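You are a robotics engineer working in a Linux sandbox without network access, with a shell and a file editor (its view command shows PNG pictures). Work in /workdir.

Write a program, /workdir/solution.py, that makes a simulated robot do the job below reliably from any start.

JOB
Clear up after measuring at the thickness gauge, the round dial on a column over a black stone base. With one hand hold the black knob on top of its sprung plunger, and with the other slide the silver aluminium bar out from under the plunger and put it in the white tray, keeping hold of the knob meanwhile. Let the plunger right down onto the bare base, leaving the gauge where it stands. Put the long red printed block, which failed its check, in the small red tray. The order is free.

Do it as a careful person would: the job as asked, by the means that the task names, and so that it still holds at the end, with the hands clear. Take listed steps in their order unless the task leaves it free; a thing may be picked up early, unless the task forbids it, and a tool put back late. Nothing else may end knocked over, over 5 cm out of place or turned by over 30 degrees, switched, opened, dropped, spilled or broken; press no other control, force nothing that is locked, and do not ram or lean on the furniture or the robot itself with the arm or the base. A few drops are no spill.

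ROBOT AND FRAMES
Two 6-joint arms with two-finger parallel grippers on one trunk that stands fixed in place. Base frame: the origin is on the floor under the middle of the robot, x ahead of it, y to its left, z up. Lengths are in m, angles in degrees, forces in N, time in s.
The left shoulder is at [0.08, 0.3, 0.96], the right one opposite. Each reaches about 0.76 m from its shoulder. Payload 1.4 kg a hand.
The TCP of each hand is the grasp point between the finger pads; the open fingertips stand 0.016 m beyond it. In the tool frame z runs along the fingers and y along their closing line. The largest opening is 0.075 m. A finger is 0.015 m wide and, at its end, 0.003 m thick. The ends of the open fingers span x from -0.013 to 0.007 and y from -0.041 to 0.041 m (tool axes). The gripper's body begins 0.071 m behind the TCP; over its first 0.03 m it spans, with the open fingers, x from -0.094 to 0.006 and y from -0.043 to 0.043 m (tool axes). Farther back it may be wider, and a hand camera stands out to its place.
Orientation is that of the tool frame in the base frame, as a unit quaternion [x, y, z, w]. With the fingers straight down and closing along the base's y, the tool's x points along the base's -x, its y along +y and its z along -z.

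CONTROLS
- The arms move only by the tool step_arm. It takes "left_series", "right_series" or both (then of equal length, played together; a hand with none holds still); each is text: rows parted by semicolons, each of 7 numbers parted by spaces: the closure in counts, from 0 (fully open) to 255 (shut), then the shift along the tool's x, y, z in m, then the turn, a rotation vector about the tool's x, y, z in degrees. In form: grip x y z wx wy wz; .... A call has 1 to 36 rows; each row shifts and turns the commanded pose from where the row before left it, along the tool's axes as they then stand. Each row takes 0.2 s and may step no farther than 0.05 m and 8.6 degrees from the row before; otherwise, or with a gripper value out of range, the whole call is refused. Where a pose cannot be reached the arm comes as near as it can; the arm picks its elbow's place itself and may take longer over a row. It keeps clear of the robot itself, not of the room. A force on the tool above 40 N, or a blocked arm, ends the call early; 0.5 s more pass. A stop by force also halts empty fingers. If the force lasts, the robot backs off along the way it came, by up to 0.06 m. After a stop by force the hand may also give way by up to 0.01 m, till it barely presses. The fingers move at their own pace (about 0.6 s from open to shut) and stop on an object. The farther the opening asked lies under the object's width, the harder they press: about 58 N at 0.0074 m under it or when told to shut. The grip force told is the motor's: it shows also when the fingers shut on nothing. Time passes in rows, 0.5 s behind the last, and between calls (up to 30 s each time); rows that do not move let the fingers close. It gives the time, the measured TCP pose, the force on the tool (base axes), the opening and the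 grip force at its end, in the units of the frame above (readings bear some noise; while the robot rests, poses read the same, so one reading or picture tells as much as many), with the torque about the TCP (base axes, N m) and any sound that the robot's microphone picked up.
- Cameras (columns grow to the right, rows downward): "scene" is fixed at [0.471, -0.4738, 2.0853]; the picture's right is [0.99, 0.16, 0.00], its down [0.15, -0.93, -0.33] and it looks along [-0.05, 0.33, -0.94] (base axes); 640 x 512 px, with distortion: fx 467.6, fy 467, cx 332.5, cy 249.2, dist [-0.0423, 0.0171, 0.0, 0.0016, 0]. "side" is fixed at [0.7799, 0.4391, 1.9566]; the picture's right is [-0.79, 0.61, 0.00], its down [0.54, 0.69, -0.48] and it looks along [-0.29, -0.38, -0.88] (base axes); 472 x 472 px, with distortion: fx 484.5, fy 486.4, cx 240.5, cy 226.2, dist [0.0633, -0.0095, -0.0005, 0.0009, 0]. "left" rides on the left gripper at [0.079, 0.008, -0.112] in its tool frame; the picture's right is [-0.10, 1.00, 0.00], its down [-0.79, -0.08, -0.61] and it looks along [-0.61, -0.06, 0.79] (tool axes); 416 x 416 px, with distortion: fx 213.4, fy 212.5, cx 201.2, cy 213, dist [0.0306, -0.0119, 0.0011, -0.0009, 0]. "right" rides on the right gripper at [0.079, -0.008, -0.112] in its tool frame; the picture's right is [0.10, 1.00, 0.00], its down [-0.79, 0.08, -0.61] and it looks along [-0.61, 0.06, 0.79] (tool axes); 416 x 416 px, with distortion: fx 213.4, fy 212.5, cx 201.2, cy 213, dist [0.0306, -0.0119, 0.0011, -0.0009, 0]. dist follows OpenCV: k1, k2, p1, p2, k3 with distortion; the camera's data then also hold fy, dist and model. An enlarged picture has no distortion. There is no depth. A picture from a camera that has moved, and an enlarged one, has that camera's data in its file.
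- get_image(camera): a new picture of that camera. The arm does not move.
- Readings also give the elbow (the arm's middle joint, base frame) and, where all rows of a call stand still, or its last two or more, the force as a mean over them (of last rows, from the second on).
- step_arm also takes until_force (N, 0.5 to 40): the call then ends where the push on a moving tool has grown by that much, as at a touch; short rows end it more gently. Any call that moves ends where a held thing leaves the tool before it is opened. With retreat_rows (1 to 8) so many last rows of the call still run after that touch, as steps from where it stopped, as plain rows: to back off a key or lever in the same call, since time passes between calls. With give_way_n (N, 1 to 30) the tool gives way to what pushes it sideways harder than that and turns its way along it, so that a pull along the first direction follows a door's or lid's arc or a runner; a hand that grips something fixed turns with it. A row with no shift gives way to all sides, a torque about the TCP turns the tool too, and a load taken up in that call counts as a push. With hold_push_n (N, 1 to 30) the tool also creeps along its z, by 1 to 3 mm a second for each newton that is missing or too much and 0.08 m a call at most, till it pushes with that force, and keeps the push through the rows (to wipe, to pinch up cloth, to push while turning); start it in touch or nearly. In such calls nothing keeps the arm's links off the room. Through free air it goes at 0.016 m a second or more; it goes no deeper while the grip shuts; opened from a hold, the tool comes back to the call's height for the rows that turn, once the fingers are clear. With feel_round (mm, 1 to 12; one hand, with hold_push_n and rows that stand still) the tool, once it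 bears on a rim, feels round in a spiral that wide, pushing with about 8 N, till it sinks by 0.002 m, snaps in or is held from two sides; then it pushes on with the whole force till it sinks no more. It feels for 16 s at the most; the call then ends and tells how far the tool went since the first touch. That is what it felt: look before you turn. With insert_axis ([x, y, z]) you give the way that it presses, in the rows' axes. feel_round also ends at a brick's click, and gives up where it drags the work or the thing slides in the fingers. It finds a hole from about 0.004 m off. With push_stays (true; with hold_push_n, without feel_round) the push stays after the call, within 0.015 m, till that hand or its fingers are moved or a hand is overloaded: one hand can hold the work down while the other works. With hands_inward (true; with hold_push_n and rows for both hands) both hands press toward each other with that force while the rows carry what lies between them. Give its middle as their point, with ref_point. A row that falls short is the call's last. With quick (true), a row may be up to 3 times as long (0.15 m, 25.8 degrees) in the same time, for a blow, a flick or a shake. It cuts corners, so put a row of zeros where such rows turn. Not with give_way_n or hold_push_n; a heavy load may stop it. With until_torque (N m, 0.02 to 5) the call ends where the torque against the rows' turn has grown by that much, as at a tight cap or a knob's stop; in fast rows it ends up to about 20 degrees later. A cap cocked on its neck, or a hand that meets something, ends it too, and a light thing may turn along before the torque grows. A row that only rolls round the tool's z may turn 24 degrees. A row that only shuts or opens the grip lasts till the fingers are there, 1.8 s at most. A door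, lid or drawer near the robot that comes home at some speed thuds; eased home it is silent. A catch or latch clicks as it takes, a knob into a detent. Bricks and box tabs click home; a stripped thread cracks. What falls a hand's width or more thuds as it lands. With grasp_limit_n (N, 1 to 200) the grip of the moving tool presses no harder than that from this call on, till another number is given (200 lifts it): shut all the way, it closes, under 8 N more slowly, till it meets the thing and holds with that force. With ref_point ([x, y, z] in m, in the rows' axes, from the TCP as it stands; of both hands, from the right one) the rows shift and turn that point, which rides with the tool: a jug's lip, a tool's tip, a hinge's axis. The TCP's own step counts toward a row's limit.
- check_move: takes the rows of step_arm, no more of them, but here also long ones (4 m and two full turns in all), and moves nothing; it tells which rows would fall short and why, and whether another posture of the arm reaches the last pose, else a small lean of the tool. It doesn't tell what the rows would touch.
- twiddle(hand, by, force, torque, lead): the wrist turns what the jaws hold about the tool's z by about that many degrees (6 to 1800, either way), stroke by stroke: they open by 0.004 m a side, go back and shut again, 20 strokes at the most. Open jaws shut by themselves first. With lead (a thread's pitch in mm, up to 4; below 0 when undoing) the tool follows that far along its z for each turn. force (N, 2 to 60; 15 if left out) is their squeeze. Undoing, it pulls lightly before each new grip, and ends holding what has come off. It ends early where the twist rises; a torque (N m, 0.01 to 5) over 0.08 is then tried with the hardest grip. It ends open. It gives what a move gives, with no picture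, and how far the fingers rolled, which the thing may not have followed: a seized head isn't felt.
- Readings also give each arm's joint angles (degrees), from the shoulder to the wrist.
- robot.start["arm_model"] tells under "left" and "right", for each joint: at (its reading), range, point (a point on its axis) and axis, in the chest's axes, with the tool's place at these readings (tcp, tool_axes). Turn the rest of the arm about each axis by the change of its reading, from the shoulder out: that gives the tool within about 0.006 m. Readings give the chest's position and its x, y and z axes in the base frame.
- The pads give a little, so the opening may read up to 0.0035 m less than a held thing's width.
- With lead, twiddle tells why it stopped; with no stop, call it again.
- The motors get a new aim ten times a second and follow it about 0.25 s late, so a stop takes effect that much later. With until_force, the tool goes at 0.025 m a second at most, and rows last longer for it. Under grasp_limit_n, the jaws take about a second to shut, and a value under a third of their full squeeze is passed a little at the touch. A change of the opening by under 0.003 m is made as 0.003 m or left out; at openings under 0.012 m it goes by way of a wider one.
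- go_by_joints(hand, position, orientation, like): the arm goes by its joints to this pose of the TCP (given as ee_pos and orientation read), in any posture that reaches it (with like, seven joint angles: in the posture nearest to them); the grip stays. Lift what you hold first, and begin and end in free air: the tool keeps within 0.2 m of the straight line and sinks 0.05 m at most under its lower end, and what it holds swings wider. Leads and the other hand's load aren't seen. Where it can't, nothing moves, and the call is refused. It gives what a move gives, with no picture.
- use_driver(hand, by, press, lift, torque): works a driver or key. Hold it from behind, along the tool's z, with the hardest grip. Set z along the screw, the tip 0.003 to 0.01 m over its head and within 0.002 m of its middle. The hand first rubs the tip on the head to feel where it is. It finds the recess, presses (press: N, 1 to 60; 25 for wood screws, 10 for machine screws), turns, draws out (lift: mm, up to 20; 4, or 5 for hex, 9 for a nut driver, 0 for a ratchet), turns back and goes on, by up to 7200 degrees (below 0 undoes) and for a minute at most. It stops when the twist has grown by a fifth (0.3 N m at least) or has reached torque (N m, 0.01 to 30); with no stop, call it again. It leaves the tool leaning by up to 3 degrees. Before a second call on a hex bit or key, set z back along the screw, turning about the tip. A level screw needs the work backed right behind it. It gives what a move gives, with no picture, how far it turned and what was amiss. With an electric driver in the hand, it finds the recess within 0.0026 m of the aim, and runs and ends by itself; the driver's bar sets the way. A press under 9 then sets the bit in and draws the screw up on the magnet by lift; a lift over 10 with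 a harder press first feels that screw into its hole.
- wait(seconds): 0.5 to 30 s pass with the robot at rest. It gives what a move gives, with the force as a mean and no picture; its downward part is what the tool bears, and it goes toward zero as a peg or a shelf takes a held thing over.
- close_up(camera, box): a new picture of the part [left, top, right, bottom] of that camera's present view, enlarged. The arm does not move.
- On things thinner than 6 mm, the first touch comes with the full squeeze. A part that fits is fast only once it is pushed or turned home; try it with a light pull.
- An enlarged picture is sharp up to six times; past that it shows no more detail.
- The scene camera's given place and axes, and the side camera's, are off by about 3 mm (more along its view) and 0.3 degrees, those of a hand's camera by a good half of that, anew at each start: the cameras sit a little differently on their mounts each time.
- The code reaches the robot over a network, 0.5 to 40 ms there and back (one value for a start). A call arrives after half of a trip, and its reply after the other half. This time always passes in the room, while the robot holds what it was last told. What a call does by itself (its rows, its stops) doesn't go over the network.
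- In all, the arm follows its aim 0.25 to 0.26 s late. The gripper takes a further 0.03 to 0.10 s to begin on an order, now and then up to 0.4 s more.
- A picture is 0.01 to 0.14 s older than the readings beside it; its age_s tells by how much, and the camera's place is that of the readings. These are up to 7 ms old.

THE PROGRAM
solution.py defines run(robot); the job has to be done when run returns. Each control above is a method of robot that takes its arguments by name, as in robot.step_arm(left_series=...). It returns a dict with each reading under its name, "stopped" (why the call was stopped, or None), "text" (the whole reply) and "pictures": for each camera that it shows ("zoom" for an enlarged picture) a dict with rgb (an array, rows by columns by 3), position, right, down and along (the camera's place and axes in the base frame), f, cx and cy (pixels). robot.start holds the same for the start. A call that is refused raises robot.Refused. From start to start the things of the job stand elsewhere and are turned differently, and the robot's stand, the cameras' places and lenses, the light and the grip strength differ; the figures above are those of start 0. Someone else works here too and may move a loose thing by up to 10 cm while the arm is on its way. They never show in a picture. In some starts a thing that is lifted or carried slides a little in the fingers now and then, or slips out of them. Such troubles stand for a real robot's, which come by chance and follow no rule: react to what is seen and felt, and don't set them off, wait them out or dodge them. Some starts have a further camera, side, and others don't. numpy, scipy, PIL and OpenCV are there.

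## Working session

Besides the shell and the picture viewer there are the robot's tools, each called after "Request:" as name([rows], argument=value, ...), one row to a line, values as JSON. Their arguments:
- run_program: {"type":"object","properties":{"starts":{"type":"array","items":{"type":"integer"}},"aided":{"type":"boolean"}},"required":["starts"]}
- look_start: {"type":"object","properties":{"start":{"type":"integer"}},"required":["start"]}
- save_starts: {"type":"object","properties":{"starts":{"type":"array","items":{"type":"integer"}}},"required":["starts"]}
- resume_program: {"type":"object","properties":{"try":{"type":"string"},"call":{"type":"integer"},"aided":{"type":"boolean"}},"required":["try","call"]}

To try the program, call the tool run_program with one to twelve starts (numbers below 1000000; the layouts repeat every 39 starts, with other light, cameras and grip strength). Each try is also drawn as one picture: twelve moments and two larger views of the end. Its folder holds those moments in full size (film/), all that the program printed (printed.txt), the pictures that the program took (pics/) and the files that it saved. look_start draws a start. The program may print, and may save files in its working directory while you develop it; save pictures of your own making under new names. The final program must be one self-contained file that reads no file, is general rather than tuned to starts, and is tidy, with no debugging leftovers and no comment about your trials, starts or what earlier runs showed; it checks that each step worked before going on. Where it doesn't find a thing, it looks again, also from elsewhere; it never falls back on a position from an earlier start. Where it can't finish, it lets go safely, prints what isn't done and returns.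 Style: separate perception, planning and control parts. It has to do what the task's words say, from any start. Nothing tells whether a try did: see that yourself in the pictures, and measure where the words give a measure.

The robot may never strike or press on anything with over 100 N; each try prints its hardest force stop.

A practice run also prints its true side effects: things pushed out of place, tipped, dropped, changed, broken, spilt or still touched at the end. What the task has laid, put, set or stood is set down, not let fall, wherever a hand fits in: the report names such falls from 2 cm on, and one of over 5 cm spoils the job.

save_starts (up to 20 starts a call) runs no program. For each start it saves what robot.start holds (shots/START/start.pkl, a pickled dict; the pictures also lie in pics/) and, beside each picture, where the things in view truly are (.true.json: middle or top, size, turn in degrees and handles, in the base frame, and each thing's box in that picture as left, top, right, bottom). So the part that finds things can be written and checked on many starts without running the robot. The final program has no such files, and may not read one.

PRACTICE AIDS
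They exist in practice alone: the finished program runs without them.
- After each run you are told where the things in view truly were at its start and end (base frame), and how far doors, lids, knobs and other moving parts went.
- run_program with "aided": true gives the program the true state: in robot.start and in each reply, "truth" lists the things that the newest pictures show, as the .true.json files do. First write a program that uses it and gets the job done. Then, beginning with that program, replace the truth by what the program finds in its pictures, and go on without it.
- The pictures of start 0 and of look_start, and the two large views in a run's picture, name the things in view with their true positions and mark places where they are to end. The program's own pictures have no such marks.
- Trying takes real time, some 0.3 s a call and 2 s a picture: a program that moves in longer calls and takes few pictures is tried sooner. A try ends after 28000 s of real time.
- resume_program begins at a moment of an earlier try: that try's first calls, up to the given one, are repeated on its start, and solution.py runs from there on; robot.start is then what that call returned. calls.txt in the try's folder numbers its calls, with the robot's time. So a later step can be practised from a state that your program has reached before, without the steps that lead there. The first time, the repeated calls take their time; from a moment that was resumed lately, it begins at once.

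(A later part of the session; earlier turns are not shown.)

Request:
run_program(starts=[829,830,831,832,833,834])

```text
start 829: the program ran to its end; ended at 385 s after 271 calls; force stops 0; side effects: reject tray was pushed out of place; picture: runs/051_start829/film.png
truly, at the start (base frame, m): thickness gauge lifting knob middle [0.514, -0.33, 1.087], slid to 0.0195 (shut 0.0, open 0.04); profile offcut middle [0.525, -0.327, 0.91], turned -135.0 degrees; flake tray middle [0.774, -0.243, 0.88], turned -105.0 degrees; rough printed block middle [0.342, -0.53, 0.872], turned -74.0 degrees; red parts tray middle [0.387, -0.694, 0.873], turned 164.0 degrees; thickness gauge zero button middle [0.502, -0.319, 1.003], slid to -0.0 (shut 0.0, open 0.003); thickness gauge middle [0.537, -0.354, 0.975], turned -135.0 degrees; thickness gauge power switch middle [0.558, -0.374, 1.037], turned to -12.0 degrees (shut -12.0, open 12.0); assembly bench fittings drawer middle [0.69, -0.365, 0.745], slid to 0.0 (shut 0.0, open 0.33); printed knob middle [0.587, -0.615, 0.871], turned -135.0 degrees
truly, at the end (base frame, m): thickness gauge lifting knob middle [0.512, -0.329, 1.067], slid to -0.0 (shut 0.0, open 0.04); profile offcut middle [0.756, -0.244, 0.874], turned -171.0 degrees; flake tray middle [0.752, -0.241, 0.88], turned -115.0 degrees; rough printed block middle [0.365, -0.79, 0.876], turned -118.0 degrees; red parts tray middle [0.363, -0.789, 0.873], turned 152.0 degrees; thickness gauge zero button middle [0.501, -0.317, 1.003], slid to -0.0 (shut 0.0, open 0.003); thickness gauge power switch middle [0.557, -0.373, 1.037], turned to -12.0 degrees (shut -12.0, open 12.0); thickness gauge middle [0.536, -0.352, 0.975], turned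 -135.0 degrees; printed knob middle [0.587, -0.615, 0.871], turned -135.0 degrees; ribbon roll middle [0.552, -0.693, 0.881], turned -135.0 degrees; ribbon roll middle [0.488, -0.757, 0.881], turned -135.0 degrees; assembly bench prints drawer middle [0.301, -0.753, 0.745], slid to 0.0 (shut 0.0, open 0.33); battery cell middle [0.396, -0.834, 0.869], turned -132.0 degrees; layer-shifted test cube middle [0.679, -0.596, 0.87], turned -126.0 degrees; unfinished test cube middle [0.658, -0.643, 0.867], turned -117.0 degrees
truly, parts that move: thickness gauge lifting knob slides from 0 (shut) to 40 (open) mm: 19.5 at the start, 0 to 28.9 on the way, -0 at the end; thickness gauge zero button slides from 0 (shut) to 3 (open) mm: -0 at the start, -0 to -0 on the way, -0 at the end; thickness gauge power switch turns from -12 (shut) to 12 (open) degrees: -12 at the start, -12 to -12 on the way, -12 at the end; assembly bench fittings drawer slides from 0 (shut) to 330 (open) mm: 0 at the start, 0 to 0 on the way, 0 at the end; assembly bench prints drawer slides from 0 (shut) to 330 (open) mm: 0 at the start, 0 to 0 on the way, 0 at the end; tag printer power switch turns from -12 (shut) to 12 (open) degrees: -12 at the start, -12 to -12 on the way, -12 at the end; tag printer print button slides from 0 (shut) to 3 (open) mm: -0 at the start, -0 to -0 on the way, -0 at the end; cell tester test button slides from 0 (shut) to 3 (open) mm: -0 at the start, -0 to -0 on the way, -0 at the end

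start 830: the program ran to its end; ended at 189 s after 156 calls; force stops 0; side effects: none; picture: runs/051_start830/film.png
truly, at the start (base frame, m): thickness gauge lifting knob middle [0.497, 0.03, 1.087], slid to 0.0195 (shut 0.0, open 0.04); profile offcut middle [0.502, 0.04, 0.91], turned -90.0 degrees; flake tray middle [0.629, 0.212, 0.88], turned -33.0 degrees; rough printed block middle [0.609, -0.094, 0.872], turned 47.0 degrees; red parts tray middle [0.568, -0.402, 0.873], turned -78.0 degrees; thickness gauge middle [0.53, 0.03, 0.975], turned -90.0 degrees; thickness gauge zero button middle [0.48, 0.03, 1.003], slid to -0.0 (shut 0.0, open 0.003); assembly bench prints drawer middle [0.646, -0.42, 0.745], slid to 0.0 (shut 0.0, open 0.33); assembly bench fittings drawer middle [0.646, 0.13, 0.745], slid to 0.0 (shut 0.0, open 0.33); thickness gauge power switch middle [0.56, 0.03, 1.037], turned to -12.0 degrees (shut -12.0, open 12.0); printed gear middle [0.76, 0.32, 0.869], turned -90.0 degrees; ribbon roll middle [0.78, -0.29, 0.881], turned -90.0 degrees; battery cell middle [0.765, -0.41, 0.869], turned -90.0 degrees; ribbon roll middle [0.78, -0.2, 0.881], turned -90.0 degrees; printed knob middle [0.75, -0.12, 0.871], turned -90.0 degrees; printed housing middle [0.78, 0.41, 0.869], turned -90.0 degrees
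truly, at the end (base frame, m): thickness gauge lifting knob middle [0.497, 0.03, 1.067], slid to -0.0 (shut 0.0, open 0.04); profile offcut middle [0.63, 0.211, 0.874], turned 23.0 degrees; flake tray middle [0.629, 0.212, 0.88], turned -33.0 degrees; rough printed block middle [0.563, -0.404, 0.876], turned 12.0 degrees; red parts tray middle [0.567, -0.402, 0.873], turned -77.0 degrees; assembly bench prints drawer middle [0.646, -0.42, 0.745], slid to 0.0 (shut 0.0, open 0.33); thickness gauge zero button middle [0.48, 0.03, 1.003], slid to -0.0 (shut 0.0, open 0.003)
truly, parts that move: thickness gauge lifting knob slides from 0 (shut) to 40 (open) mm: 19.5 at the start, 0 to 32.8 on the way, -0 at the end; thickness gauge zero button slides from 0 (shut) to 3 (open) mm: -0 at the start, -0 to -0 on the way, -0 at the end; assembly bench prints drawer slides from 0 (shut) to 330 (open) mm: 0 at the start, 0 to 0 on the way, 0 at the end; assembly bench fittings drawer slides from 0 (shut) to 330 (open) mm: 0 at the start, 0 to 0 on the way, 0 at the end; thickness gauge power switch turns from -12 (shut) to 12 (open) degrees: -12 at the start, -12 to -12 on the way, -12 at the end; cell tester cradle spring contact slides from 0 (shut) to 5 (open) mm: -0 at the start, -0 to -0 on the way, -0 at the end; second printed roller bearing slides from 0 (shut) to 6 (open) mm: 0 at the start, 0 to 0 on the way, 0 at the end; first printed roller bearing slides from 0 (shut) to 6 (open) mm: 0 at the start, 0 to 0 on the way, 0 at the end

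start 831: the program ran to its end; ended at 190 s after 146 calls; force stops 0; side effects: none; picture: runs/051_start831/film.png
truly, at the start (base frame, m): thickness gauge lifting knob middle [0.497, 0.03, 1.087], slid to 0.0195 (shut 0.0, open 0.04); profile offcut middle [0.502, 0.04, 0.91], turned -90.0 degrees; flake tray middle [0.637, 0.346, 0.88], turned -78.0 degrees; rough printed block middle [0.545, -0.214, 0.872], turned -180.0 degrees; red parts tray middle [0.541, -0.359, 0.873], turned -6.0 degrees; thickness gauge middle [0.53, 0.03, 0.975], turned -90.0 degrees; assembly bench prints drawer middle [0.646, -0.42, 0.745], slid to 0.0 (shut 0.0, open 0.33); assembly bench fittings drawer middle [0.646, 0.13, 0.745], slid to 0.0 (shut 0.0, open 0.33); thickness gauge power switch middle [0.56, 0.03, 1.037], turned to -12.0 degrees (shut -12.0, open 12.0); printed gear middle [0.76, 0.32, 0.869], turned -90.0 degrees; ribbon roll middle [0.78, -0.29, 0.881], turned -90.0 degrees; battery cell middle [0.765, -0.41, 0.869], turned -90.0 degrees; ribbon roll middle [0.78, -0.2, 0.881], turned -90.0 degrees; printed knob middle [0.75, -0.12, 0.871], turned -90.0 degrees; printed housing middle [0.78, 0.41, 0.869], turned -90.0 degrees; first printed roller bearing middle [0.79, 0.23, 0.879], slid to 0.0 (shut 0.0, open 0.006)
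truly, at the end (base frame, m): thickness gauge lifting knob middle [0.497, 0.03, 1.067], slid to -0.0 (shut 0.0, open 0.04); profile offcut middle [0.639, 0.346, 0.874], turned -17.0 degrees; flake tray middle [0.637, 0.346, 0.88], turned -78.0 degrees; rough printed block middle [0.543, -0.359, 0.876], turned 86.0 degrees; red parts tray middle [0.543, -0.359, 0.873], turned -5.0 degrees; assembly bench prints drawer middle [0.646, -0.42, 0.745], slid to 0.0 (shut 0.0, open 0.33); thickness gauge zero button middle [0.48, 0.03, 1.003], slid to -0.0 (shut 0.0, open 0.003)
truly, parts that move: thickness gauge lifting knob slides from 0 (shut) to 40 (open) mm: 19.5 at the start, -0 to 31.9 on the way, -0 at the end; assembly bench prints drawer slides from 0 (shut) to 330 (open) mm: 0 at the start, 0 to 0 on the way, 0 at the end; assembly bench fittings drawer slides from 0 (shut) to 330 (open) mm: 0 at the start, 0 to 0 on the way, 0 at the end; thickness gauge power switch turns from -12 (shut) to 12 (open) degrees: -12 at the start, -12 to -12 on the way, -12 at the end; first printed roller bearing slides from 0 (shut) to 6 (open) mm: 0 at the start, 0 to 0 on the way, 0 at the end; thickness gauge zero button slides from 0 (shut) to 3 (open) mm: -0 at the start, -0 to -0 on the way, -0 at the end; second printed roller bearing slides from 0 (shut) to 6 (open) mm: 0 at the start, 0 to 0 on the way, 0 at the end; third printed roller bearing slides from 0 (shut) to 6 (open) mm: 0 at the start, 0 to 0 on the way, 0 at the end

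start 832: the program ran to its end; ended at 64 s after 60 calls; force stops 0; side effects: none; picture: runs/051_start832/film.png
truly, at the start (base frame, m): thickness gauge lifting knob middle [0.655, -0.401, 1.087], slid to 0.0195 (shut 0.0, open 0.04); profile offcut middle [0.666, -0.398, 0.91], turned -135.0 degrees; flake tray middle [0.827, -0.245, 0.88], turned -109.0 degrees; rough printed block middle [0.41, -0.683, 0.872], turned 41.0 degrees; red parts tray middle [0.508, -0.791, 0.873], turned 133.0 degrees; thickness gauge zero button middle [0.644, -0.389, 1.003], slid to -0.0 (shut 0.0, open 0.003); thickness gauge middle [0.679, -0.424, 0.975], turned -135.0 degrees; thickness gauge power switch middle [0.7, -0.445, 1.037], turned to -12.0 degrees (shut -12.0, open 12.0)
truly, at the end (base frame, m): thickness gauge lifting knob middle [0.655, -0.401, 1.087], slid to 0.0195 (shut 0.0, open 0.04); profile offcut middle [0.666, -0.398, 0.91], turned -135.0 degrees; flake tray middle [0.827, -0.245, 0.88], turned -109.0 degrees; rough printed block middle [0.506, -0.783, 0.876], turned 44.0 degrees; red parts tray middle [0.503, -0.784, 0.873], turned 134.0 degrees; thickness gauge zero button middle [0.644, -0.389, 1.003], slid to -0.0 (shut 0.0, open 0.003); thickness gauge middle [0.679, -0.424, 0.975], turned -135.0 degrees; thickness gauge power switch middle [0.7, -0.445, 1.037], turned to -12.0 degrees (shut -12.0, open 12.0)
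truly, parts that move: thickness gauge lifting knob slides from 0 (shut) to 40 (open) mm: 19.5 at the start, 19.5 to 19.5 on the way, 19.5 at the end; thickness gauge zero button slides from 0 (shut) to 3 (open) mm: -0 at the start, -0 to -0 on the way, -0 at the end; thickness gauge power switch turns from -12 (shut) to 12 (open) degrees: -12 at the start, -12 to -12 on the way, -12 at the end; assembly bench prints drawer slides from 0 (shut) to 330 (open) mm: 0 at the start, 0 to 0 on the way, 0 at the end; tag printer power switch turns from -12 (shut) to 12 (open) degrees: -12 at the start, -12 to -12 on the way, -12 at the end; tag printer print button slides from 0 (shut) to 3 (open) mm: -0 at the start, -0 to -0 on the way, -0 at the end; cell tester cradle spring contact slides from 0 (shut) to 5 (open) mm: -0 at the start, -0 to -0 on the way, -0 at the end
Not done: clearing the gauge, because the hands cannot reach both the knob and the bar.

start 833: the program ran to its end; ended at 236 s after 167 calls; force stops 0; side effects: none; picture: runs/051_start833/film.png
truly, at the start (base frame, m): thickness gauge lifting knob middle [0.497, -0.02, 1.087], slid to 0.0195 (shut 0.0, open 0.04); profile offcut middle [0.502, -0.01, 0.91], turned -90.0 degrees; flake tray middle [0.525, 0.32, 0.88], turned 105.0 degrees; rough printed block middle [0.578, -0.208, 0.872], turned -82.0 degrees; red parts tray middle [0.56, -0.471, 0.873], turned 167.0 degrees; thickness gauge middle [0.53, -0.02, 0.975], turned -90.0 degrees; thickness gauge zero button middle [0.48, -0.02, 1.003], slid to -0.0 (shut 0.0, open 0.003); assembly bench prints drawer middle [0.646, -0.47, 0.745], slid to 0.0 (shut 0.0, open 0.33); assembly bench fittings drawer middle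 [0.646, 0.08, 0.745], slid to 0.0 (shut 0.0, open 0.33); thickness gauge power switch middle [0.56, -0.02, 1.037], turned to -12.0 degrees (shut -12.0, open 12.0); printed gear middle [0.76, 0.27, 0.869], turned -90.0 degrees; printed knob middle [0.75, -0.17, 0.871], turned -90.0 degrees; ribbon roll middle [0.78, -0.34, 0.881], turned -90.0 degrees; ribbon roll middle [0.78, -0.25, 0.881], turned -90.0 degrees; printed housing middle [0.78, 0.36, 0.869], turned -90.0 degrees; battery cell middle [0.765, -0.46, 0.869], turned -90.0 degrees
truly, at the end (base frame, m): thickness gauge lifting knob middle [0.497, -0.02, 1.067], slid to -0.0 (shut 0.0, open 0.04); profile offcut middle [0.528, 0.321, 0.874], turned -18.0 degrees; flake tray middle [0.525, 0.32, 0.88], turned 105.0 degrees; rough printed block middle [0.564, -0.474, 0.876], turned -107.0 degrees; red parts tray middle [0.566, -0.472, 0.873], turned 164.0 degrees; assembly bench prints drawer middle [0.646, -0.47, 0.745], slid to 0.0 (shut 0.0, open 0.33)
truly, parts that move: thickness gauge lifting knob slides from 0 (shut) to 40 (open) mm: 19.5 at the start, -0 to 34.9 on the way, -0 at the end; thickness gauge zero button slides from 0 (shut) to 3 (open) mm: -0 at the start, -0 to -0 on the way, -0 at the end; assembly bench prints drawer slides from 0 (shut) to 330 (open) mm: 0 at the start, 0 to 0 on the way, 0 at the end; assembly bench fittings drawer slides from 0 (shut) to 330 (open) mm: 0 at the start, 0 to 0 on the way, 0 at the end; thickness gauge power switch turns from -12 (shut) to 12 (open) degrees: -12 at the start, -12 to -12 on the way, -12 at the end; second printed roller bearing slides from 0 (shut) to 6 (open) mm: 0 at the start, 0 to 0 on the way, 0 at the end; first printed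 roller bearing slides from 0 (shut) to 6 (open) mm: 0 at the start, 0 to 0 on the way, 0 at the end; third printed roller bearing slides from 0 (shut) to 6 (open) mm: 0 at the start, 0 to 0 on the way, 0 at the end

start 834: the program ran to its end; ended at 202 s after 178 calls; force stops 0; side effects: none; picture: runs/051_start834/film.png
truly, at the start (base frame, m): thickness gauge lifting knob middle [0.497, 0.08, 1.087], slid to 0.0195 (shut 0.0, open 0.04); profile offcut middle [0.502, 0.09, 0.91], turned -90.0 degrees; flake tray middle [0.526, 0.38, 0.88], turned 68.0 degrees; rough printed block middle [0.641, -0.085, 0.872], turned 30.0 degrees; red parts tray middle [0.546, -0.327, 0.873], turned -75.0 degrees; thickness gauge middle [0.53, 0.08, 0.975], turned -90.0 degrees; thickness gauge zero button middle [0.48, 0.08, 1.003], slid to -0.0 (shut 0.0, open 0.003); assembly bench prints drawer middle [0.646, -0.37, 0.745], slid to 0.0 (shut 0.0, open 0.33); assembly bench fittings drawer middle [0.646, 0.18, 0.745], slid to 0.0 (shut 0.0, open 0.33); thickness gauge power switch middle [0.56, 0.08, 1.037], turned to -12.0 degrees (shut -12.0, open 12.0); printed gear middle [0.76, 0.37, 0.869], turned -90.0 degrees; battery cell middle [0.765, -0.36, 0.869], turned -90.0 degrees; ribbon roll middle [0.78, -0.24, 0.881], turned -90.0 degrees; first printed roller bearing middle [0.79, 0.28, 0.879], slid to 0.0 (shut 0.0, open 0.006); printed roller middle [0.79, 0.28, 0.868], turned -90.0 degrees; printed bracket middle [0.75, 0.12, 0.877], turned -90.0 degrees
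truly, at the end (base frame, m): thickness gauge lifting knob middle [0.497, 0.08, 1.067], slid to -0.0 (shut 0.0, open 0.04); profile offcut middle [0.53, 0.38, 0.874], turned 14.0 degrees; flake tray middle [0.526, 0.38, 0.88], turned 68.0 degrees; rough printed block middle [0.543, -0.329, 0.876], turned 15.0 degrees; red parts tray middle [0.546, -0.327, 0.873], turned -75.0 degrees; thickness gauge zero button middle [0.481, 0.08, 1.003], slid to -0.0 (shut 0.0, open 0.003); thickness gauge middle [0.53, 0.08, 0.975], turned -90.0 degrees; thickness gauge power switch middle [0.56, 0.08, 1.037], turned to -12.0 degrees (shut -12.0, open 12.0); assembly bench prints drawer middle [0.646, -0.37, 0.745], slid to 0.0 (shut 0.0, open 0.33)
truly, parts that move: thickness gauge lifting knob slides from 0 (shut) to 40 (open) mm: 19.5 at the start, -0 to 33.5 on the way, -0 at the end; thickness gauge zero button slides from 0 (shut) to 3 (open) mm: -0 at the start, -0 to -0 on the way, -0 at the end; assembly bench prints drawer slides from 0 (shut) to 330 (open) mm: 0 at the start, 0 to 0 on the way, 0 at the end; assembly bench fittings drawer slides from 0 (shut) to 330 (open) mm: 0 at the start, 0 to 0 on the way, 0 at the end; thickness gauge power switch turns from -12 (shut) to 12 (open) degrees: -12 at the start, -12 to -12 on the way, -12 at the end; first printed roller bearing slides from 0 (shut) to 6 (open) mm: 0 at the start, 0 to 0 on the way, 0 at the end; second printed roller bearing slides from 0 (shut) to 6 (open) mm: 0 at the start, 0 to 0 on the way, 0 at the end; third printed roller bearing slides from 0 (shut) to 6 (open) mm: 0 at the start, 0 to 0 on the way, 0 at the end
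```

```bash
cd /workdir/runs/051_start829; ls; cat printed.txt; wc -l calls.txt; head -60 calls.txt | cut -c1-200; ls pics | wc -l
```

```text
calls.txt
film
film.png
pics
printed.txt
solution.py
271 calls.txt
1 2.1 s step_arm
2 4.3 s step_arm
3 5.2 s step_arm
4 6.1 s step_arm
5 6.2 s close_up
6 8.3 s close_up
7 8.9 s close_up
8 10.3 s close_up
9 10.6 s close_up
10 11.6 s close_up
11 12.0 s close_up
12 13.8 s close_up
13 14.2 s close_up
14 14.6 s close_up
15 14.9 s close_up
16 15.2 s close_up
17 18.6 s step_arm
18 21.3 s step_arm
19 21.4 s close_up
20 21.5 s close_up
21 21.7 s close_up
22 24.1 s step_arm
23 25.4 s step_arm
24 25.5 s close_up
25 26.6 s step_arm
26 27.6 s step_arm
27 27.6 s close_up
28 28.7 s step_arm
29 29.6 s step_arm
30 30.6 s step_arm
31 31.5 s step_arm
32 33.4 s step_arm
33 35.3 s step_arm
34 39.0 s step_arm
35 39.1 s close_up
36 42.5 s wait
37 42.5 s close_up
38 44.0 s step_arm
39 45.1 s step_arm
40 46.2 s step_arm
41 47.1 s step_arm
42 48.1 s step_arm
43 49.0 s step_arm
44 49.9 s step_arm
45 50.9 s step_arm
46 51.8 s step_arm
47 51.8 s close_up
48 55.3 s wait
49 55.4 s close_up
50 58.1 s step_arm
51 60.2 s wait
52 60.2 s close_up
53 61.2 s close_up
54 61.6 s close_up
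55 61.9 s close_up
56 62.3 s close_up
57 63.4 s close_up
58 63.6 s close_up
59 63.9 s close_up
60 64.1 s close_up
158
```

View /workdir/runs/051_start829/film.png

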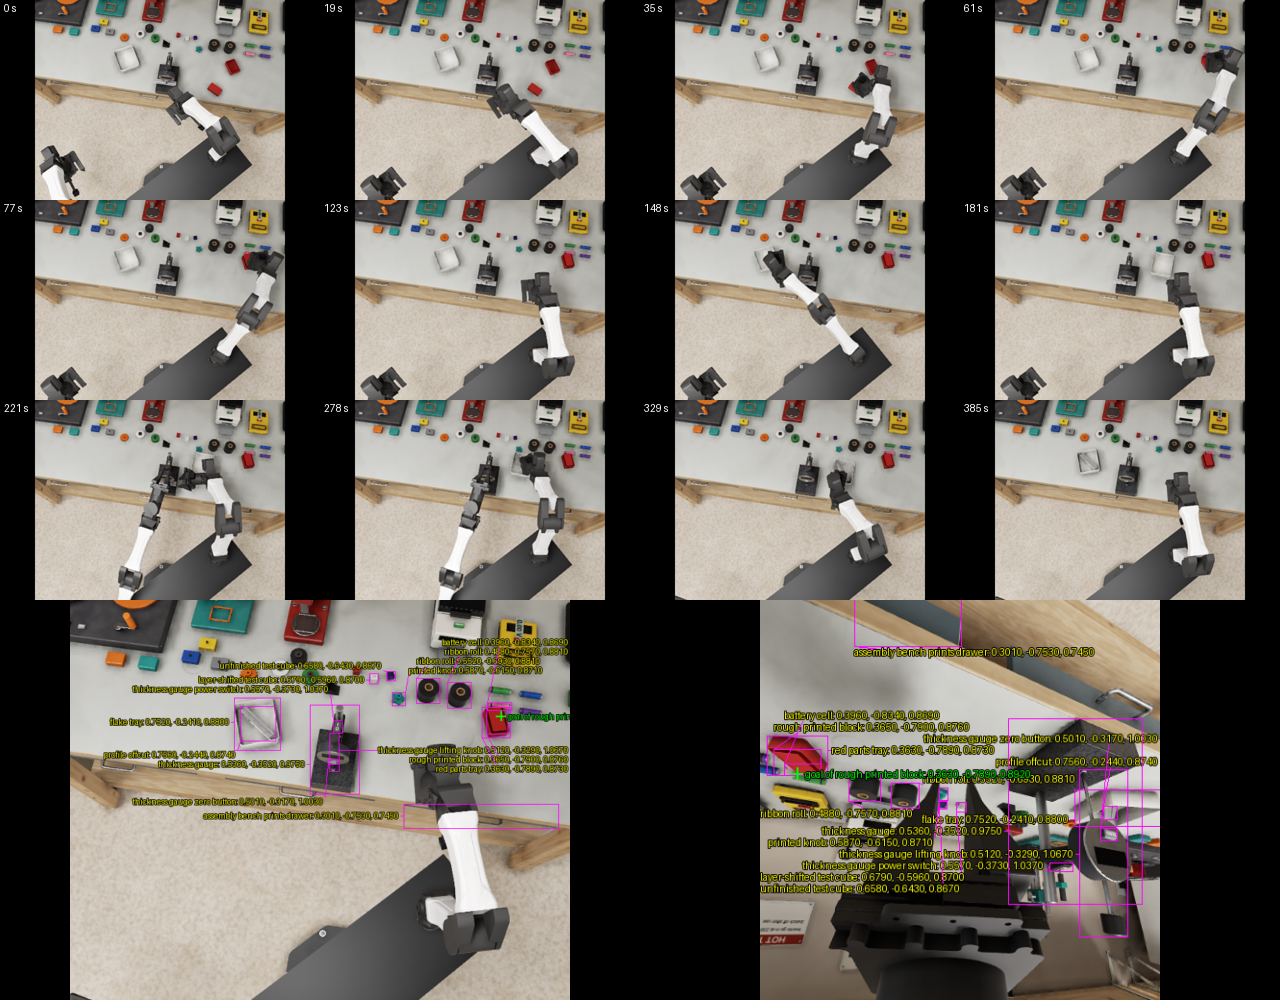

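```bash
cd /workdir/runs/051_start829; ls pics | grep png | head -60 | tr '\n' ' '; sed -n 60,110p calls.txt | tr '\n' ';'; cat pics/$(ls pics | grep json | head -1) | head -40
```

```text
000_left.png 000_right.png 000_scene.png 000_side.png 006_zoom.png 007_zoom.png 008_zoom.png 009_zoom.png 011_zoom.png 012_zoom.png 013_zoom.png 014_zoom.png 015_zoom.png 016_zoom.png 017_zoom.png 018_zoom.png 022_zoom.png 023_zoom.png 024_zoom.png 028_zoom.png 031_zoom.png 041_zoom.png 044_zoom.png 055_zoom.png 058_zoom.png 061_zoom.png 062_zoom.png 064_zoom.png 065_zoom.png 066_zoom.png 067_zoom.png 068_zoom.png 069_zoom.png 070_zoom.png 071_zoom.png 072_zoom.png 075_zoom.png 082_zoom.png 085_zoom.png 098_zoom.png 099_zoom.png 103_zoom.png 104_zoom.png 105_zoom.png 106_zoom.png 111_zoom.png 114_zoom.png 120_zoom.png 143_zoom.png 149_zoom.png 150_zoom.png 152_zoom.png 155_zoom.png 159_zoom.png 162_zoom.png 167_zoom.png 170_zoom.png 178_zoom.png 186_zoom.png 196_zoom.png 60 64.1 s close_up;61 64.4 s close_up;62 64.7 s close_up;63 66.9 s step_arm;64 66.9 s close_up;65 68.2 s step_arm;66 69.1 s step_arm;67 70.0 s step_arm;68 71.0 s step_arm;69 71.9 s step_arm;70 71.9 s close_up;71 73.2 s step_arm;72 74.1 s step_arm;73 74.1 s close_up;74 75.3 s step_arm;75 76.2 s step_arm;76 77.2 s step_arm;77 78.1 s step_arm;78 79.0 s step_arm;79 79.9 s step_arm;80 81.3 s step_arm;81 82.2 s step_arm;82 83.1 s step_arm;83 84.1 s step_arm;84 84.1 s close_up;85 85.1 s close_up;86 89.3 s step_arm;87 92.4 s step_arm;88 92.5 s close_up;89 92.8 s close_up;90 93.2 s close_up;91 93.8 s close_up;92 122.9 s step_arm;93 132.6 s step_arm;94 132.6 s close_up;95 135.2 s step_arm;96 137.8 s step_arm;97 137.8 s close_up;98 139.3 s step_arm;99 140.3 s step_arm;100 141.2 s step_arm;101 142.4 s step_arm;102 142.5 s close_up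;103 143.6 s step_arm;104 144.5 s step_arm;105 145.4 s step_arm;106 146.4 s step_arm;107 147.3 s step_arm;108 148.2 s step_arm;109 150.6 s step_arm;110 161.6 s step_arm;{"position": [0.3188, 0.3094, 0.9974], "right": [0.0986, 0.9951, 0.0064], "down": [0.785, -0.0817, 0.614], "along": [0.6115, -0.0555, -0.7893], "f": 213.4, "cx": 201.2, "cy": 213.0, "fy": 212.5, "dist": [0.0306, -0.0119, 0.0011, -0.0009, 0], "model": "radial", "age_s": 0.043}
```

```bash
cd /workdir/dev; cat src/60_job.py
```

```text
# ======================================================================================
# Control: the skills
# ======================================================================================

FIRM_GRIP, LIGHT_GRIP = 40, 20     # N


class Worker:
    """What one hand can do with the help of the eyes."""

    def __init__(self, hand, eyes):
        self.hand, self.eyes = hand, eyes
        self.mate = None           # the worker of the other hand
        self.width = None          # of what it holds
        self.knob = None           # while it holds the knob: its pose with the plunger right down
        self.baffled = False       # whether its last look found nothing

    # ---- getting about

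    def space(self, *ignored):
        return Space(self.eyes.others(*ignored), self.eyes.bench, self.eyes.rig.other(self.hand).spheres())

    def travel(self, q):
        """Goes to a posture clear of everything; with a load, as low as it can."""
        hand = self.hand
        if joint_room(q) < 0:
            raise Setback(f"the {hand.side} arm does not reach that far")
        way = (hand.arm, hand.joints, q, hand.shape(), self.space())
        if hand.load:
            hand.move(low_path(*way) or find_path(*way, 0.012) or any_path(*way), CARRY)
            self.check_load()
        else:
            hand.move(any_path(*way), TRAVEL)

    def withdraw(self):
        hand, space = self.hand, self.space()
        if space.clearance(hand.arm, hand.joints, hand.shape()) < (0.008 if hand.load else 0.02):
            hand.move(way_out(hand.arm, hand.joints, hand.shape(), space), SLOW)

    def depart(self, shift):
        """Glides away from a place by a shift or, if the arm cannot, by some other way out."""
        hand = self.hand
        path = straight_path(hand.arm, hand.joints, shifted(hand.pose, shift))
        hand.move(path or way_out(hand.arm, hand.joints, hand.shape(), self.space()), SLOW)

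    def park(self, swing=-30):
        self.withdraw()
        self.travel(at_rest(swing))

    # ---- looking

    def locate(self, kind):
        """Finds a thing from above; if need be with the arms out of the way, or with the hands'
        own cameras."""
        if self.eyes.confirm(kind):
            return
        if self.hand.load:
            self.eyes.rig.wait(1.5)
            if self.eyes.find(kind):
                return
            self.stop_over(None)
        crew = [worker for worker in (self, self.mate) if worker.knob is None and not worker.hand.load]
        for swing in (0, -40, 25):
            for worker in crew:
                worker.park(swing)
            if self.eyes.find(kind):
                return
        if not any(worker.scout(kind) for worker in crew):
            raise Setback(f"the {kind.name} is not to be seen")

    def scout(self, kind):
        """Whether the hand's camera finds a thing from one of its lookouts, and again from close by."""
        hand, eyes = self.hand, self.eyes
        hand.open()
        for q in lookouts(hand.arm, self.space(kind)):
            with contextlib.suppress(Setback):
                self.travel(q)
                if eyes.search(kind, hand.side):
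                    point = eyes[kind].middle
                    return bool(self.view(point, hand.arm.heading_to(point), 55, kind, spread=0.008))
            eyes.doubt(kind)
        self.park()
        return False

    def inspect(self, kind):
        """Looks from close by for a thing that may have fallen, or been knocked aside."""
        eyes, point = self.eyes, self.eyes[kind].middle
        near = [other for other in eyes.others(PLUNGER, BLOCK, BAR) if other.distance(point[None])[0] < 0.06]
        q = viewpoint(self.hand.arm, point, self.hand.arm.heading_to(point), 75, self.space())
        if q is None:
            return False
        self.hand.open()
        self.travel(q)
        for other in near:
            eyes.look(self.hand, other, spread=0.003)
        return eyes.look_round(self.hand, kind, 0.021, SURE) or eyes.look_round(self.hand, kind, 0.054, SURE)

    def trace(self, kind):
        """Finds the block or the bar, which may lie on or in another thing, or lean against it."""
        eyes = self.eyes
        if eyes.knows(kind) and not eyes.trusts(kind) and self.inspect(kind):
            return
        if not (eyes.trusts(kind) and eyes.bearers(kind)):
            self.locate(kind)
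            if eyes.bearers(kind) and not self.inspect(kind):
                raise Setback(f"the {kind.name} is not to be made out")

    def look(self, *kinds, spread=0.002):
        """Gives those of the things that the hand's camera finds; the first has to be among them.
        If one look after another fails, it is the calibration that has been led astray."""
        seen = self.eyes.look(self.hand, *kinds, spread=spread)
        if not seen:
            if self.baffled:
                self.hand.calibration.unlearn()
            self.eyes.rig.wait(2)
            seen = self.eyes.look(self.hand, *kinds, spread=spread + 0.003)
        self.baffled = not seen
        if not seen:
            self.eyes.doubt(kinds[0])
            raise Setback(f"the {kinds[0].name} is not where it was")
        return seen

    def view(self, point, heading, pitch, *kinds, spread=0.003):
        """Looks at things from a distance."""
        self.travel(viewpoint(self.hand.arm, point, heading, pitch, self.space()))
        return self.look(*kinds, spread=spread)

    def align(self, wanted, tolerances, *kinds):
        """Looks and corrects until the hand is seen to be at the pose that wanted() gives."""
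        hand = self.hand
        for _ in range(6):
            goal = wanted()
            weights = strictness(goal, *tolerances)
            if max(np.divide(apart(hand.pose, goal), (CREEP, 3))) > 1:
                hand.creep(goal, weights, 0)
            hand.settle(goal, 1.3 * weights)
            self.look(*kinds, spread=0.001)
            if hand.miss(wanted(), weights) <= 1:
                return
        if hand.miss(wanted(), weights) > 2:
            raise Setback(f"the {hand.side} hand does not line up with the {kinds[0].name}")

    def descend(self, corners, tolerances, near_enough):
        """Creeps down through some poses. Where the hand stays above its way, it ends over the
        last pose if it is near enough to that, and else goes back up."""
        hand, corners, sag = self.hand, [self.hand.pose, *corners], self.hand.sag
        stops = [between(a, b, share) for a, b in zip(corners, corners[1:])
                 for share in np.linspace(0, 1, max(round(apart(a, b)[0] / CREEP), 1) + 1)[1:]]
        end = stops[-1]
        for stop in stops:
            hand.creep(stop, strictness(stop, *tolerances, 0.003), 1)
            if hand.pose[2, 3] > stop[2, 3] + 0.005:
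                hand.relax(sag)
                if hand.pose[2, 3] > end[2, 3] + near_enough:
                    hand.glide(corners[0])
                    raise Setback(f"something is in the way of the {hand.side} hand")
                end = shifted(end, (hand.pose[2, 3] - end[2, 3]) * Z)
                break
        hand.settle(end, strictness(end, *tolerances, 0.003), 1)

    # ---- picking and placing

    def take(self, kind, grasp, force=FIRM_GRIP):
        hand = self.hand
        hand.shut(force)
        if not hand.grips(grasp.width):
            self.eyes.doubt(kind)
            raise Setback(f"the {kind.name} is not squarely between the fingers")
        hand.load, self.width = gripped(self.eyes[kind], hand.pose, grasp), grasp.width
        self.eyes.forget(kind)

    def check_load(self):
        if not self.hand.grips(self.width):
            raise Setback(f"the {self.hand.load.name} has slipped out of the fingers")

    def fallen(self):
        """The load as it comes to lie if it leaves the fingers now."""
        held = self.hand.held
        return held.resting() if len(held.walls) else next(resting_places(held, self.eyes.others(held), 0))

    def let_go(self, room):
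        self.check_load()
        self.eyes.keep(self.fallen())
        self.hand.open(self.width + room)

    def reach_down(self, grasp, *scene):
        """Brings the open fingers down round the last of these things, which lies in the first."""
        hand, eyes, kind = self.hand, self.eyes, scene[-1]
        above = GRIP_DEPTH + HOVER + max(BENCH + brim(scene[0]) - apply(eyes[kind].pose, eyes[kind].size * Z)[2], 0)
        across = np.clip((grasp.opening - grasp.width) / 6, 0.0008, 0.002)

        def over(height):
            T = eyes[kind].pose @ grasp.tool
            return shifted(T, height * (Z - T[2, 1] * T[:3, 1]))

        hand.open(grasp.opening)
        self.travel(hand.arm.joints(over(above + HOVER / 2)))
        self.look(*scene)
        self.align(lambda: over(above), (0.003, across, 0.003), *scene)
        self.descend([over(0)], (0.003, 1.5 * across), 0.006)

    def pick(self, kind, tray):
        """Takes a lying thing, in a way that serves for the tray."""
        hand, eyes = self.hand, self.eyes

        def choose(near=None):
            grasp = choose_grasp(hand.arm, eyes[kind], eyes[tray], self.space(kind), near)
            if grasp is None:
                raise OutOfReach(f"the {kind.name} or the {tray.name} is out of reach")
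            return grasp

        scene = eyes.bearers(kind) + [kind]
        if scene[0].name != tray.name:
            self.locate(tray)
        first = choose()
        hand.open()
        if kind not in self.view(eyes[kind].middle, *heading_and_pitch(eyes[kind].pose @ first.tool), *scene):
            eyes.doubt(kind)
            raise Setback(f"the {kind.name} is not where it was")
        if scene[0].name != tray.name and not eyes.confirm(tray):
            raise Setback(f"the {tray.name} is not where it was")
        grasp = choose(near=eyes[kind].pose @ first.tool)
        self.reach_down(grasp, *scene)
        self.take(kind, grasp)
        if scene[0].name == GAUGE.name:
            self.withdraw()
        else:
            self.depart((brim(scene[0]) + 0.008) * Z)

    def carry_over(self, tray, T):
        """Brings the load over a tray; if that has gone, the hand goes back to clear the view."""
        hand, start = self.hand, self.hand.pose
        self.travel(hand.arm.joints(T))
        try:
            self.look(tray, spread=0.003)
        except Setback:
            self.travel(hand.arm.joints(shifted(start, max(T[2, 3] - start[2, 3], 0) * Z)))
            raise

    def lay(self, tray):
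        """Lays the load in a tray; False if it is not held in a way that serves for that."""
        hand, eyes, kind = self.hand, self.eyes, self.hand.load

        def plan(near=None):
            berth, cost = placement(hand.arm, hand.load, self.width, eyes[tray], self.space(), near)
            return berth if cost < (AWKWARD if near is None else 2 * AWKWARD) else None

        def tool(load_pose, height=0.0):
            return shifted(eyes[tray].pose @ load_pose @ inverse(hand.load.pose), height * Z)

        berth = plan()
        if berth:
            self.carry_over(tray, tool(berth.entry, 1.6 * HOVER))
            berth = plan(near=tool(berth.release))
        if berth is None:
            return False
        self.align(lambda: tool(berth.entry, HOVER), (*berth.tolerance, 0.003), tray)
        self.check_load()
        self.descend([tool(berth.entry), tool(berth.release)], 1.3 * np.array(berth.tolerance), 0.01)
        self.let_go(EASE_OFF if berth.snug else LET_GO)
        eyes.doubt(kind)
        self.rise_from(tray)
        return True

    def rise_from(self, tray):
        hand = self.hand
        hand.creep(shifted(hand.pose, 0.012 * Z), strictness(hand.pose, 0.003, 0.002, 0.005), 0)
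        clear = BENCH + tray.size[2] + 0.025
        for _ in range(3):
            self.depart((clear - hand.pose[2, 3]) * Z)
            if hand.pose[2, 3] > clear - 0.01:
                return

    def stop_over(self, tray):
        """Sets the load down on the bench; given a tray, so that it can be taken anew for that."""
        hand = self.hand
        T, _ = stopover(hand.arm, hand.load, tray and self.eyes[tray], self.space(), hand.held.middle)
        if T is None:
            raise OutOfReach(f"there is no good place for the {hand.load.name}")
        self.travel(hand.arm.joints(shifted(T, 0.025 * Z)))
        hand.creep(shifted(T, -0.003 * Z), strictness(T, 0.004, 0.004, 0.003), 1)
        self.let_go(0.02)
        self.withdraw()

    def put(self, kind, tray):
        """One go at getting a thing into a tray, from wherever it is now."""
        hand, eyes, stopovers = self.hand, self.eyes, 0
        for _ in range(4):
            if hand.load:
                self.locate(tray)
            if not hand.load:
                self.trace(kind)
                if eyes.knows(tray) and lies_in(eyes[kind], eyes[tray]):
                    return
                self.pick(kind, tray)
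            if self.lay(tray):
                self.look(tray, spread=0.003)
                if eyes.look_round(hand, kind, 0.021, CERTAIN) and lies_in(eyes[kind], eyes[tray]):
                    return
                eyes.doubt(kind)
            elif stopovers < 2:
                self.stop_over(tray)
                stopovers += 1
            else:
                raise OutOfReach(f"the {tray.name} is too far off")
        raise Setback(f"the {kind.name} does not lie in the {tray.name}")

    def lift_tray_to(self, T):
        """Carries the tray, level, to over a pose of the tool."""
        hand, arm = self.hand, self.hand.arm
        ends = [arm.joints(shifted(end, TRAY_LIFT * Z)) for end in (hand.pose, T)]
        path = level_path(arm, *ends, hand.shape(), self.space())
        hand.move(path and [hand.joints, *path], CARRY)
        self.check_load()

    def move_tray(self, tray, offset):
        """Pinches a wall of a tray and slides it to a pose, given in the frame of its home; round
        what is in the way, it is carried."""
        hand, eyes = self.hand, self.eyes

        def goal():
            return eyes.home(tray) @ offset

        def choose():
            grasp, _ = wall_grasp(hand.arm, eyes[tray], goal(), self.space(tray))
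            if grasp is None:
                raise Setback(f"the {tray.name} is out of reach")
            return grasp

        heading, pitch = heading_and_pitch(eyes[tray].pose @ choose().tool)
        hand.open()
        self.withdraw()
        self.view(eyes[tray].middle, heading, pitch, tray)
        grasp = choose()
        self.reach_down(grasp, tray)
        stood = eyes[tray]
        contents = [thing for thing in eyes.others(tray) if is_over(thing, stood)]
        place, eyes.homes[tray.name] = goal(), eyes.home(tray)
        eyes.handled.add(tray.name)
        lifted = needs_lifting(stood, place, self.space(tray))
        self.take(tray, grasp, FIRM_GRIP if lifted else LIGHT_GRIP)
        try:
            eyes.forget(*contents)
            T = shifted(place @ inverse(hand.held.pose) @ hand.pose, 0.001 * Z)
            if lifted:
                self.lift_tray_to(T)
            hand.creep(T, strictness(T, 0.003, 0.003, 0.002), 3)
        finally:
            eyes.keep(self.fallen())
            eyes.keep(*(thing.at(eyes[tray].pose @ inverse(stood.pose) @ thing.pose) for thing in contents))
            hand.open(WALL_GAP - 0.008)
        self.rise_from(tray)
        self.look(tray, spread=0.004)
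        if max(np.divide(apart(eyes[tray].pose, place), (0.015, 10))) > 1:
            raise Setback(f"the {tray.name} has not come along")

    # ---- the knob

    def choose_grip(self):
        grip, _ = knob_grasp(self.hand.arm, self.eyes[PLUNGER], self.space(PLUNGER))
        if grip is None:
            raise Setback("the knob is out of reach")
        return grip

    def spheres_at_knob(self):
        return self.hand.arm.spheres(self.hand.arm.joints(self.choose_grip()), hand_spheres(KNOB_WIDTH))

    def hold_knob(self):
        hand, eyes, grip = self.hand, self.eyes, self.choose_grip()

        def knob(back=0.0):
            T, _ = knob_pose(hand.arm, eyes[PLUNGER], grip[:3, :3])
            if T is None:
                raise Setback("the knob is out of reach")
            return shifted(T, -back * T[:3, 2])

        hand.open()
        self.withdraw()
        self.view(eyes[GAUGE].middle + 0.02 * Z, heading_and_pitch(grip)[0], 42, *eyes.gauge_parts())
        self.travel(hand.arm.joints(knob(0.045)))
        self.look(GAUGE, PLUNGER)
        hand.glide(knob())
        self.look(GAUGE, PLUNGER)
        self.align(knob, (0.003, 0.001, 0.002), GAUGE, PLUNGER)
        if apply(inverse(hand.pose) @ eyes[PLUNGER].pose, KNOB_HEIGHT * Z)[2] > KNOB_REACH:
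            raise Setback("the fingertips do not get round the knob")
        hand.shut(LIGHT_GRIP)
        if not hand.grips(KNOB_WIDTH):
            raise Setback("the knob is not between the fingers")
        self.knob = shifted(hand.pose, (BENCH + STONE - eyes[PLUNGER].pose[2, 3]) * Z)

    def move_plunger(self, height):
        """Moves the plunger's foot toward a height over the base; gives the height that it got to."""
        hand, goal = self.hand, shifted(self.knob, height * Z)
        self.check_knob()
        hand.creep(goal, strictness(goal, 0.002, 0.0015, 0.002), 3)
        self.check_knob()
        reached = hand.pose[2, 3] - self.knob[2, 3]
        self.eyes.keep(plunger_on(self.eyes[GAUGE].pose, reached))
        return reached

    def check_knob(self):
        if not self.hand.grips(KNOB_WIDTH):
            raise Setback("the knob has slipped out of the fingers")

    def plunger_rest(self):
        """The height over the base of what lies under the plunger."""
        under = apply(self.eyes[GAUGE].pose, [(PLUNGER_X, 0, STONE + 0.01)])
        return BAR.size[2] if self.eyes.knows(BAR) and self.eyes[BAR].distance(under)[0] < 0.003 else 0.0

    def lower_plunger(self):
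        """Lowers the plunger until it bears on what is under it, lets go, and gives the height
        that it is then seen at."""
        rest = self.plunger_rest()
        for beyond in (0.005, 0.01):
            if self.move_plunger(rest - beyond) > rest - beyond + 0.0025:
                break
        self.leave_knob()
        self.look(GAUGE, PLUNGER, spread=0.003)
        return self.eyes[PLUNGER].pose[2, 3] - BENCH - STONE

    def leave_knob(self):
        self.hand.open()
        self.knob = None
        self.eyes.keep(plunger_on(self.eyes[GAUGE].pose, self.plunger_rest()))
        self.depart(-0.05 * self.hand.pose[:3, 2])

    # ---- the bar on the gauge

    def choose_end(self):
        grasp, _ = end_grasp(self.hand.arm, self.eyes[BAR], self.eyes[GAUGE], self.space(BAR))
        if grasp is None:
            raise Setback("the bar is out of reach")
        return grasp

    def reach_for_bar(self):
        """Brings the open fingers round the end of the bar; gives the grasp."""
        hand, eyes = self.hand, self.eyes
        T = eyes[BAR].pose @ self.choose_end().tool
        hand.open()
        self.view(T[:3, 3], *heading_and_pitch(T), GAUGE, BAR, PLUNGER)
        grasp = self.choose_end()
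        hand.open(grasp.opening)
        self.travel(hand.arm.joints(shifted(backed(eyes[BAR].pose @ grasp.tool, 0.035), 0.008 * Z)))
        return self.close_in()

    def close_in(self):
        hand, eyes = self.hand, self.eyes
        self.look(GAUGE, BAR, PLUNGER)
        grasp = self.choose_end()
        if grasp.opening > hand.opening + 0.003:
            hand.open(grasp.opening)
        self.align(lambda: eyes[BAR].pose @ grasp.tool, (0.002, 0.0015, 0.002), GAUGE, BAR, PLUNGER)
        return grasp

    def take_end(self, grasp):
        """Turns the bar into line with the open fingers, takes it and sees how it sits in them."""
        hand, eyes = self.hand, self.eyes
        T, bar = swept(hand.arm, eyes[BAR], hand.pose)
        if bar is not eyes[BAR]:
            eyes.keep(bar)
            hand.creep(T, strictness(T, 0.002, 0.003, 0.002), 2)
        self.take(BAR, grasp)
        eyes.look(hand, GAUGE, PLUNGER)

    def slide_bar_out(self, grasp):
        """Draws the bar as far as the base bears it, takes it anew nearer to its middle and draws
        it clear of the plunger."""
        hand, eyes = self.hand, self.eyes
        self.take_end(grasp)
        shift = last_rest(hand.held, eyes[GAUGE], np.cross(Z, hand.pose[:3, 1]))
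        if shift is not None:
            hand.creep(shifted(hand.pose, shift + 0.002 * Z), strictness(hand.pose, 0.003, 0.002, 0.002), 2)
            self.let_go(0.02)
            self.take_end(self.close_in())
        drawing, leaving = way_off(hand.arm, hand.pose, hand.held, eyes[PLUNGER], self.space())
        hand.creep(shifted(hand.pose, drawing), strictness(hand.pose, 0.003, 0.002, 0.002), 0)
        self.depart(leaving)

    # ---- after a setback

    def recover(self):
        """Opens fingers that have lost what they held, and gets clear of things."""
        hand = self.hand
        if self.knob is not None:
            if not hand.grips(KNOB_WIDTH):
                self.leave_knob()
            return
        if hand.closure == 255 and not (hand.load and hand.grips(self.width)):
            if hand.load:
                self.eyes.keep(self.fallen())
                self.eyes.doubt(hand.load)
            hand.open(hand.opening + 0.025)
        self.withdraw()

    def stand_down(self):
        """Gently gives up whatever the hand still holds."""
        if self.knob is not None:
            self.lower_plunger()
        elif self.hand.load:
            self.stop_over(None)


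# ======================================================================================
# The job
# ======================================================================================

class Job:
    def __init__(self, robot):
        self.rig = Rig(robot)
        self.eyes = Eyes(self.rig)
        self.workers = left, right = [Worker(hand, self.eyes) for hand in self.rig.hands.values()]
        left.mate, right.mate = right, left

    def persist(self, step, *arguments, tries=5):
        """Carries out a step, anew after whatever cuts it short. Gives the last reason if all tries fail."""
        for _ in range(tries):
            try:
                step(*arguments)
                return None
            except Exception as setback:
                reason = setback
            for worker in self.workers:
                with contextlib.suppress(Setback):
                    worker.recover()
        return reason

    def nearest(self, *kinds):
        """The worker that has the shortest reach to all of these things."""
        places = [self.eyes[kind].middle for kind in kinds if self.eyes.knows(kind)]
        return min(self.workers, key=lambda worker: max(
            (np.linalg.norm(place - worker.hand.arm.root) for place in places), default=0))

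    def survey(self):
        """Draws the arms back and finds the gauge, and with it the bench; notes the other things."""
        for hand in self.rig.hands.values():
            hand.move([hand.joints, at_rest(hand.joints[0])], TRAVEL)
        self.workers[-1].locate(GAUGE)
        self.eyes.bench = self.eyes[GAUGE].pose @ pose(place=-GAUGE.size[0] / 2 * X)
        for kind in (RED_TRAY, BLOCK, WHITE_TRAY):
            self.eyes.find(kind)

    def mover(self, tray, goal):
        """The free worker for which it is easiest to move a tray to a pose, and the cost."""
        free = [worker for worker in self.workers if worker.knob is None]
        return cheapest([(0, worker) for worker in free],
                        lambda worker: wall_grasp(worker.hand.arm, self.eyes[tray], goal, worker.space(tray))[1])

    def bring(self, tray, goal):
        worker, _ = self.mover(tray, goal)
        if worker is None:
            raise Setback(f"the {tray.name} is out of reach")
        worker.move_tray(tray, inverse(self.eyes.home(tray)) @ goal)
        worker.park()

    def fetch(self, tray, arm, loads, space, hindrance=lambda tray: 0):
        """Has a tray brought to where an arm can lay one of the loads in it."""
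        for places in (near_places, far_places):
            options = serving(places, arm, self.eyes[tray], self.eyes.home(tray), loads, space)
            goal, _ = cheapest(options, lambda T: hindrance(tray.at(T)) + self.mover(tray, T)[1] / 4, 1.5)
            if goal is not None:
                return self.bring(tray, goal)
        raise Setback(f"the {tray.name} cannot be brought within reach")

    def stow(self, worker, kind, tray):
        """One go at getting a thing into its tray, which is brought nearer if it has to be."""
        try:
            worker.put(kind, tray)
        except OutOfReach:
            worker.stand_down()
            loads = sorted(grasps(worker.hand.arm, self.eyes[kind], worker.space(kind)), key=lambda way: way[0])
            if not loads:
                raise Setback(f"the {kind.name} is out of reach") from None
            self.fetch(tray, worker.hand.arm, loads[:24], worker.space(tray))
            worker.put(kind, tray)

    def clear_block(self):
        busy = [worker for worker in self.workers if worker.hand.load]
        self.stow(busy[0] if busy else self.nearest(BLOCK, RED_TRAY), BLOCK, RED_TRAY)

    def ready_tray(self, holder, puller):
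        """Sees to it that the bar, as it comes off the gauge, can be laid in the white tray, past
        the arm that holds the knob."""
        arm, eyes = puller.hand.arm, self.eyes
        tray, rest = eyes[WHITE_TRAY], Space(eyes.others(BAR, WHITE_TRAY), eyes.bench, holder.spheres_at_knob())

        def drawing(tray):
            return extraction(arm, eyes[BAR], eyes[GAUGE], rest.including(tray))

        cost, grasp, load = drawing(tray)
        farther = tray.at(shifted(tray.pose, 0.012 * turn(Z, arm.heading_to(tray.middle))[:, 0]))
        if grasp and placement(arm, load, grasp.width, farther, rest.including(farther))[1] > HANDY:
            self.fetch(WHITE_TRAY, arm, [(0, grasp, load)], rest, lambda tray: drawing(tray)[0] - cost)

    def put_back(self, tray):
        """Brings a tray that a hand has moved back to its home, unless it is near enough to that."""
        eyes = self.eyes
        if tray.name in eyes.handled and not in_place(eyes[tray].pose, eyes.home(tray)):
            for worker in self.workers:
                worker.park()
            worker = self.nearest(tray)
            worker.locate(tray)
            options = home_places(worker.hand.arm, eyes[tray], eyes.home(tray), worker.space(tray))
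            goal, _ = cheapest(options, lambda T: self.mover(tray, T)[1], 1.5)
            self.bring(tray, eyes.home(tray) if goal is None else goal)

    def cast(self):
        """Who holds the knob, and who takes the bar."""
        def cost(pair):
            holder, puller = pair
            return (knob_grasp(holder.hand.arm, self.eyes[PLUNGER], holder.space(PLUNGER))[1]
                    + AWKWARD * (puller is not self.nearest(WHITE_TRAY))
                    + end_grasp(puller.hand.arm, self.eyes[BAR], self.eyes[GAUGE], puller.space(BAR))[1])

        pair, _ = cheapest([(0, pair) for pair in itertools.permutations(self.workers)], cost)
        if pair is None:
            raise Setback("the hands cannot reach both the knob and the bar")
        return pair

    def clear_gauge(self, holder, puller):
        """One go at getting the bar into its tray while the knob is held."""
        eyes = self.eyes
        if holder.knob is None:
            if not puller.hand.load:
                puller.park()
            puller.locate(WHITE_TRAY)
            if holder.plunger_rest():
                holder.locate(GAUGE)
                self.ready_tray(holder, puller)
            holder.hold_knob()
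        if not puller.hand.load:
            puller.trace(BAR)
        if BAR in eyes.gauge_parts():
            grasp = puller.reach_for_bar()
            if holder.move_plunger(BAR.size[2] + KNOB_LIFT) < BAR.size[2] + KNOB_LIFT / 3:
                raise Setback("the plunger does not come up")
            puller.slide_bar_out(grasp)
        self.stow(puller, BAR, WHITE_TRAY)

    def finish_gauge(self, holder):
        if holder.knob is None:
            holder.hold_knob()
        if holder.lower_plunger() > 0.005:
            raise Setback("the plunger is not down on the base")

    def report(self, what, setback):
        if setback:
            print(f"Not done: {what}, because {setback}.")
        return not setback

    def release_all(self):
        for worker in sorted(self.workers, key=lambda worker: worker.knob is not None):
            self.report(f"freeing the {worker.hand.side} hand", self.persist(worker.stand_down))

    def work(self):
        if not self.report("anything", self.persist(self.survey, tries=2)):
            return
        self.report("putting the block in the red tray", self.persist(self.clear_block, tries=10))
        self.release_all()
        try:
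            holder, puller = self.cast()
        except Setback as setback:
            self.report("clearing the gauge", setback)
            return
        if self.report("putting the bar in the white tray", self.persist(self.clear_gauge, holder, puller, tries=10)):
            self.persist(puller.park)
            self.report("lowering the plunger", self.persist(self.finish_gauge, holder, tries=2))

    def run(self):
        try:
            self.work()
        finally:
            self.release_all()
            for tray in (WHITE_TRAY, RED_TRAY):
                self.report(f"putting the {tray.name} back", self.persist(self.put_back, tray, tries=3))
            for worker in self.workers:
                self.report(f"drawing back the {worker.hand.side} arm", self.persist(worker.park))


def run(robot):
    Job(robot).run()
```

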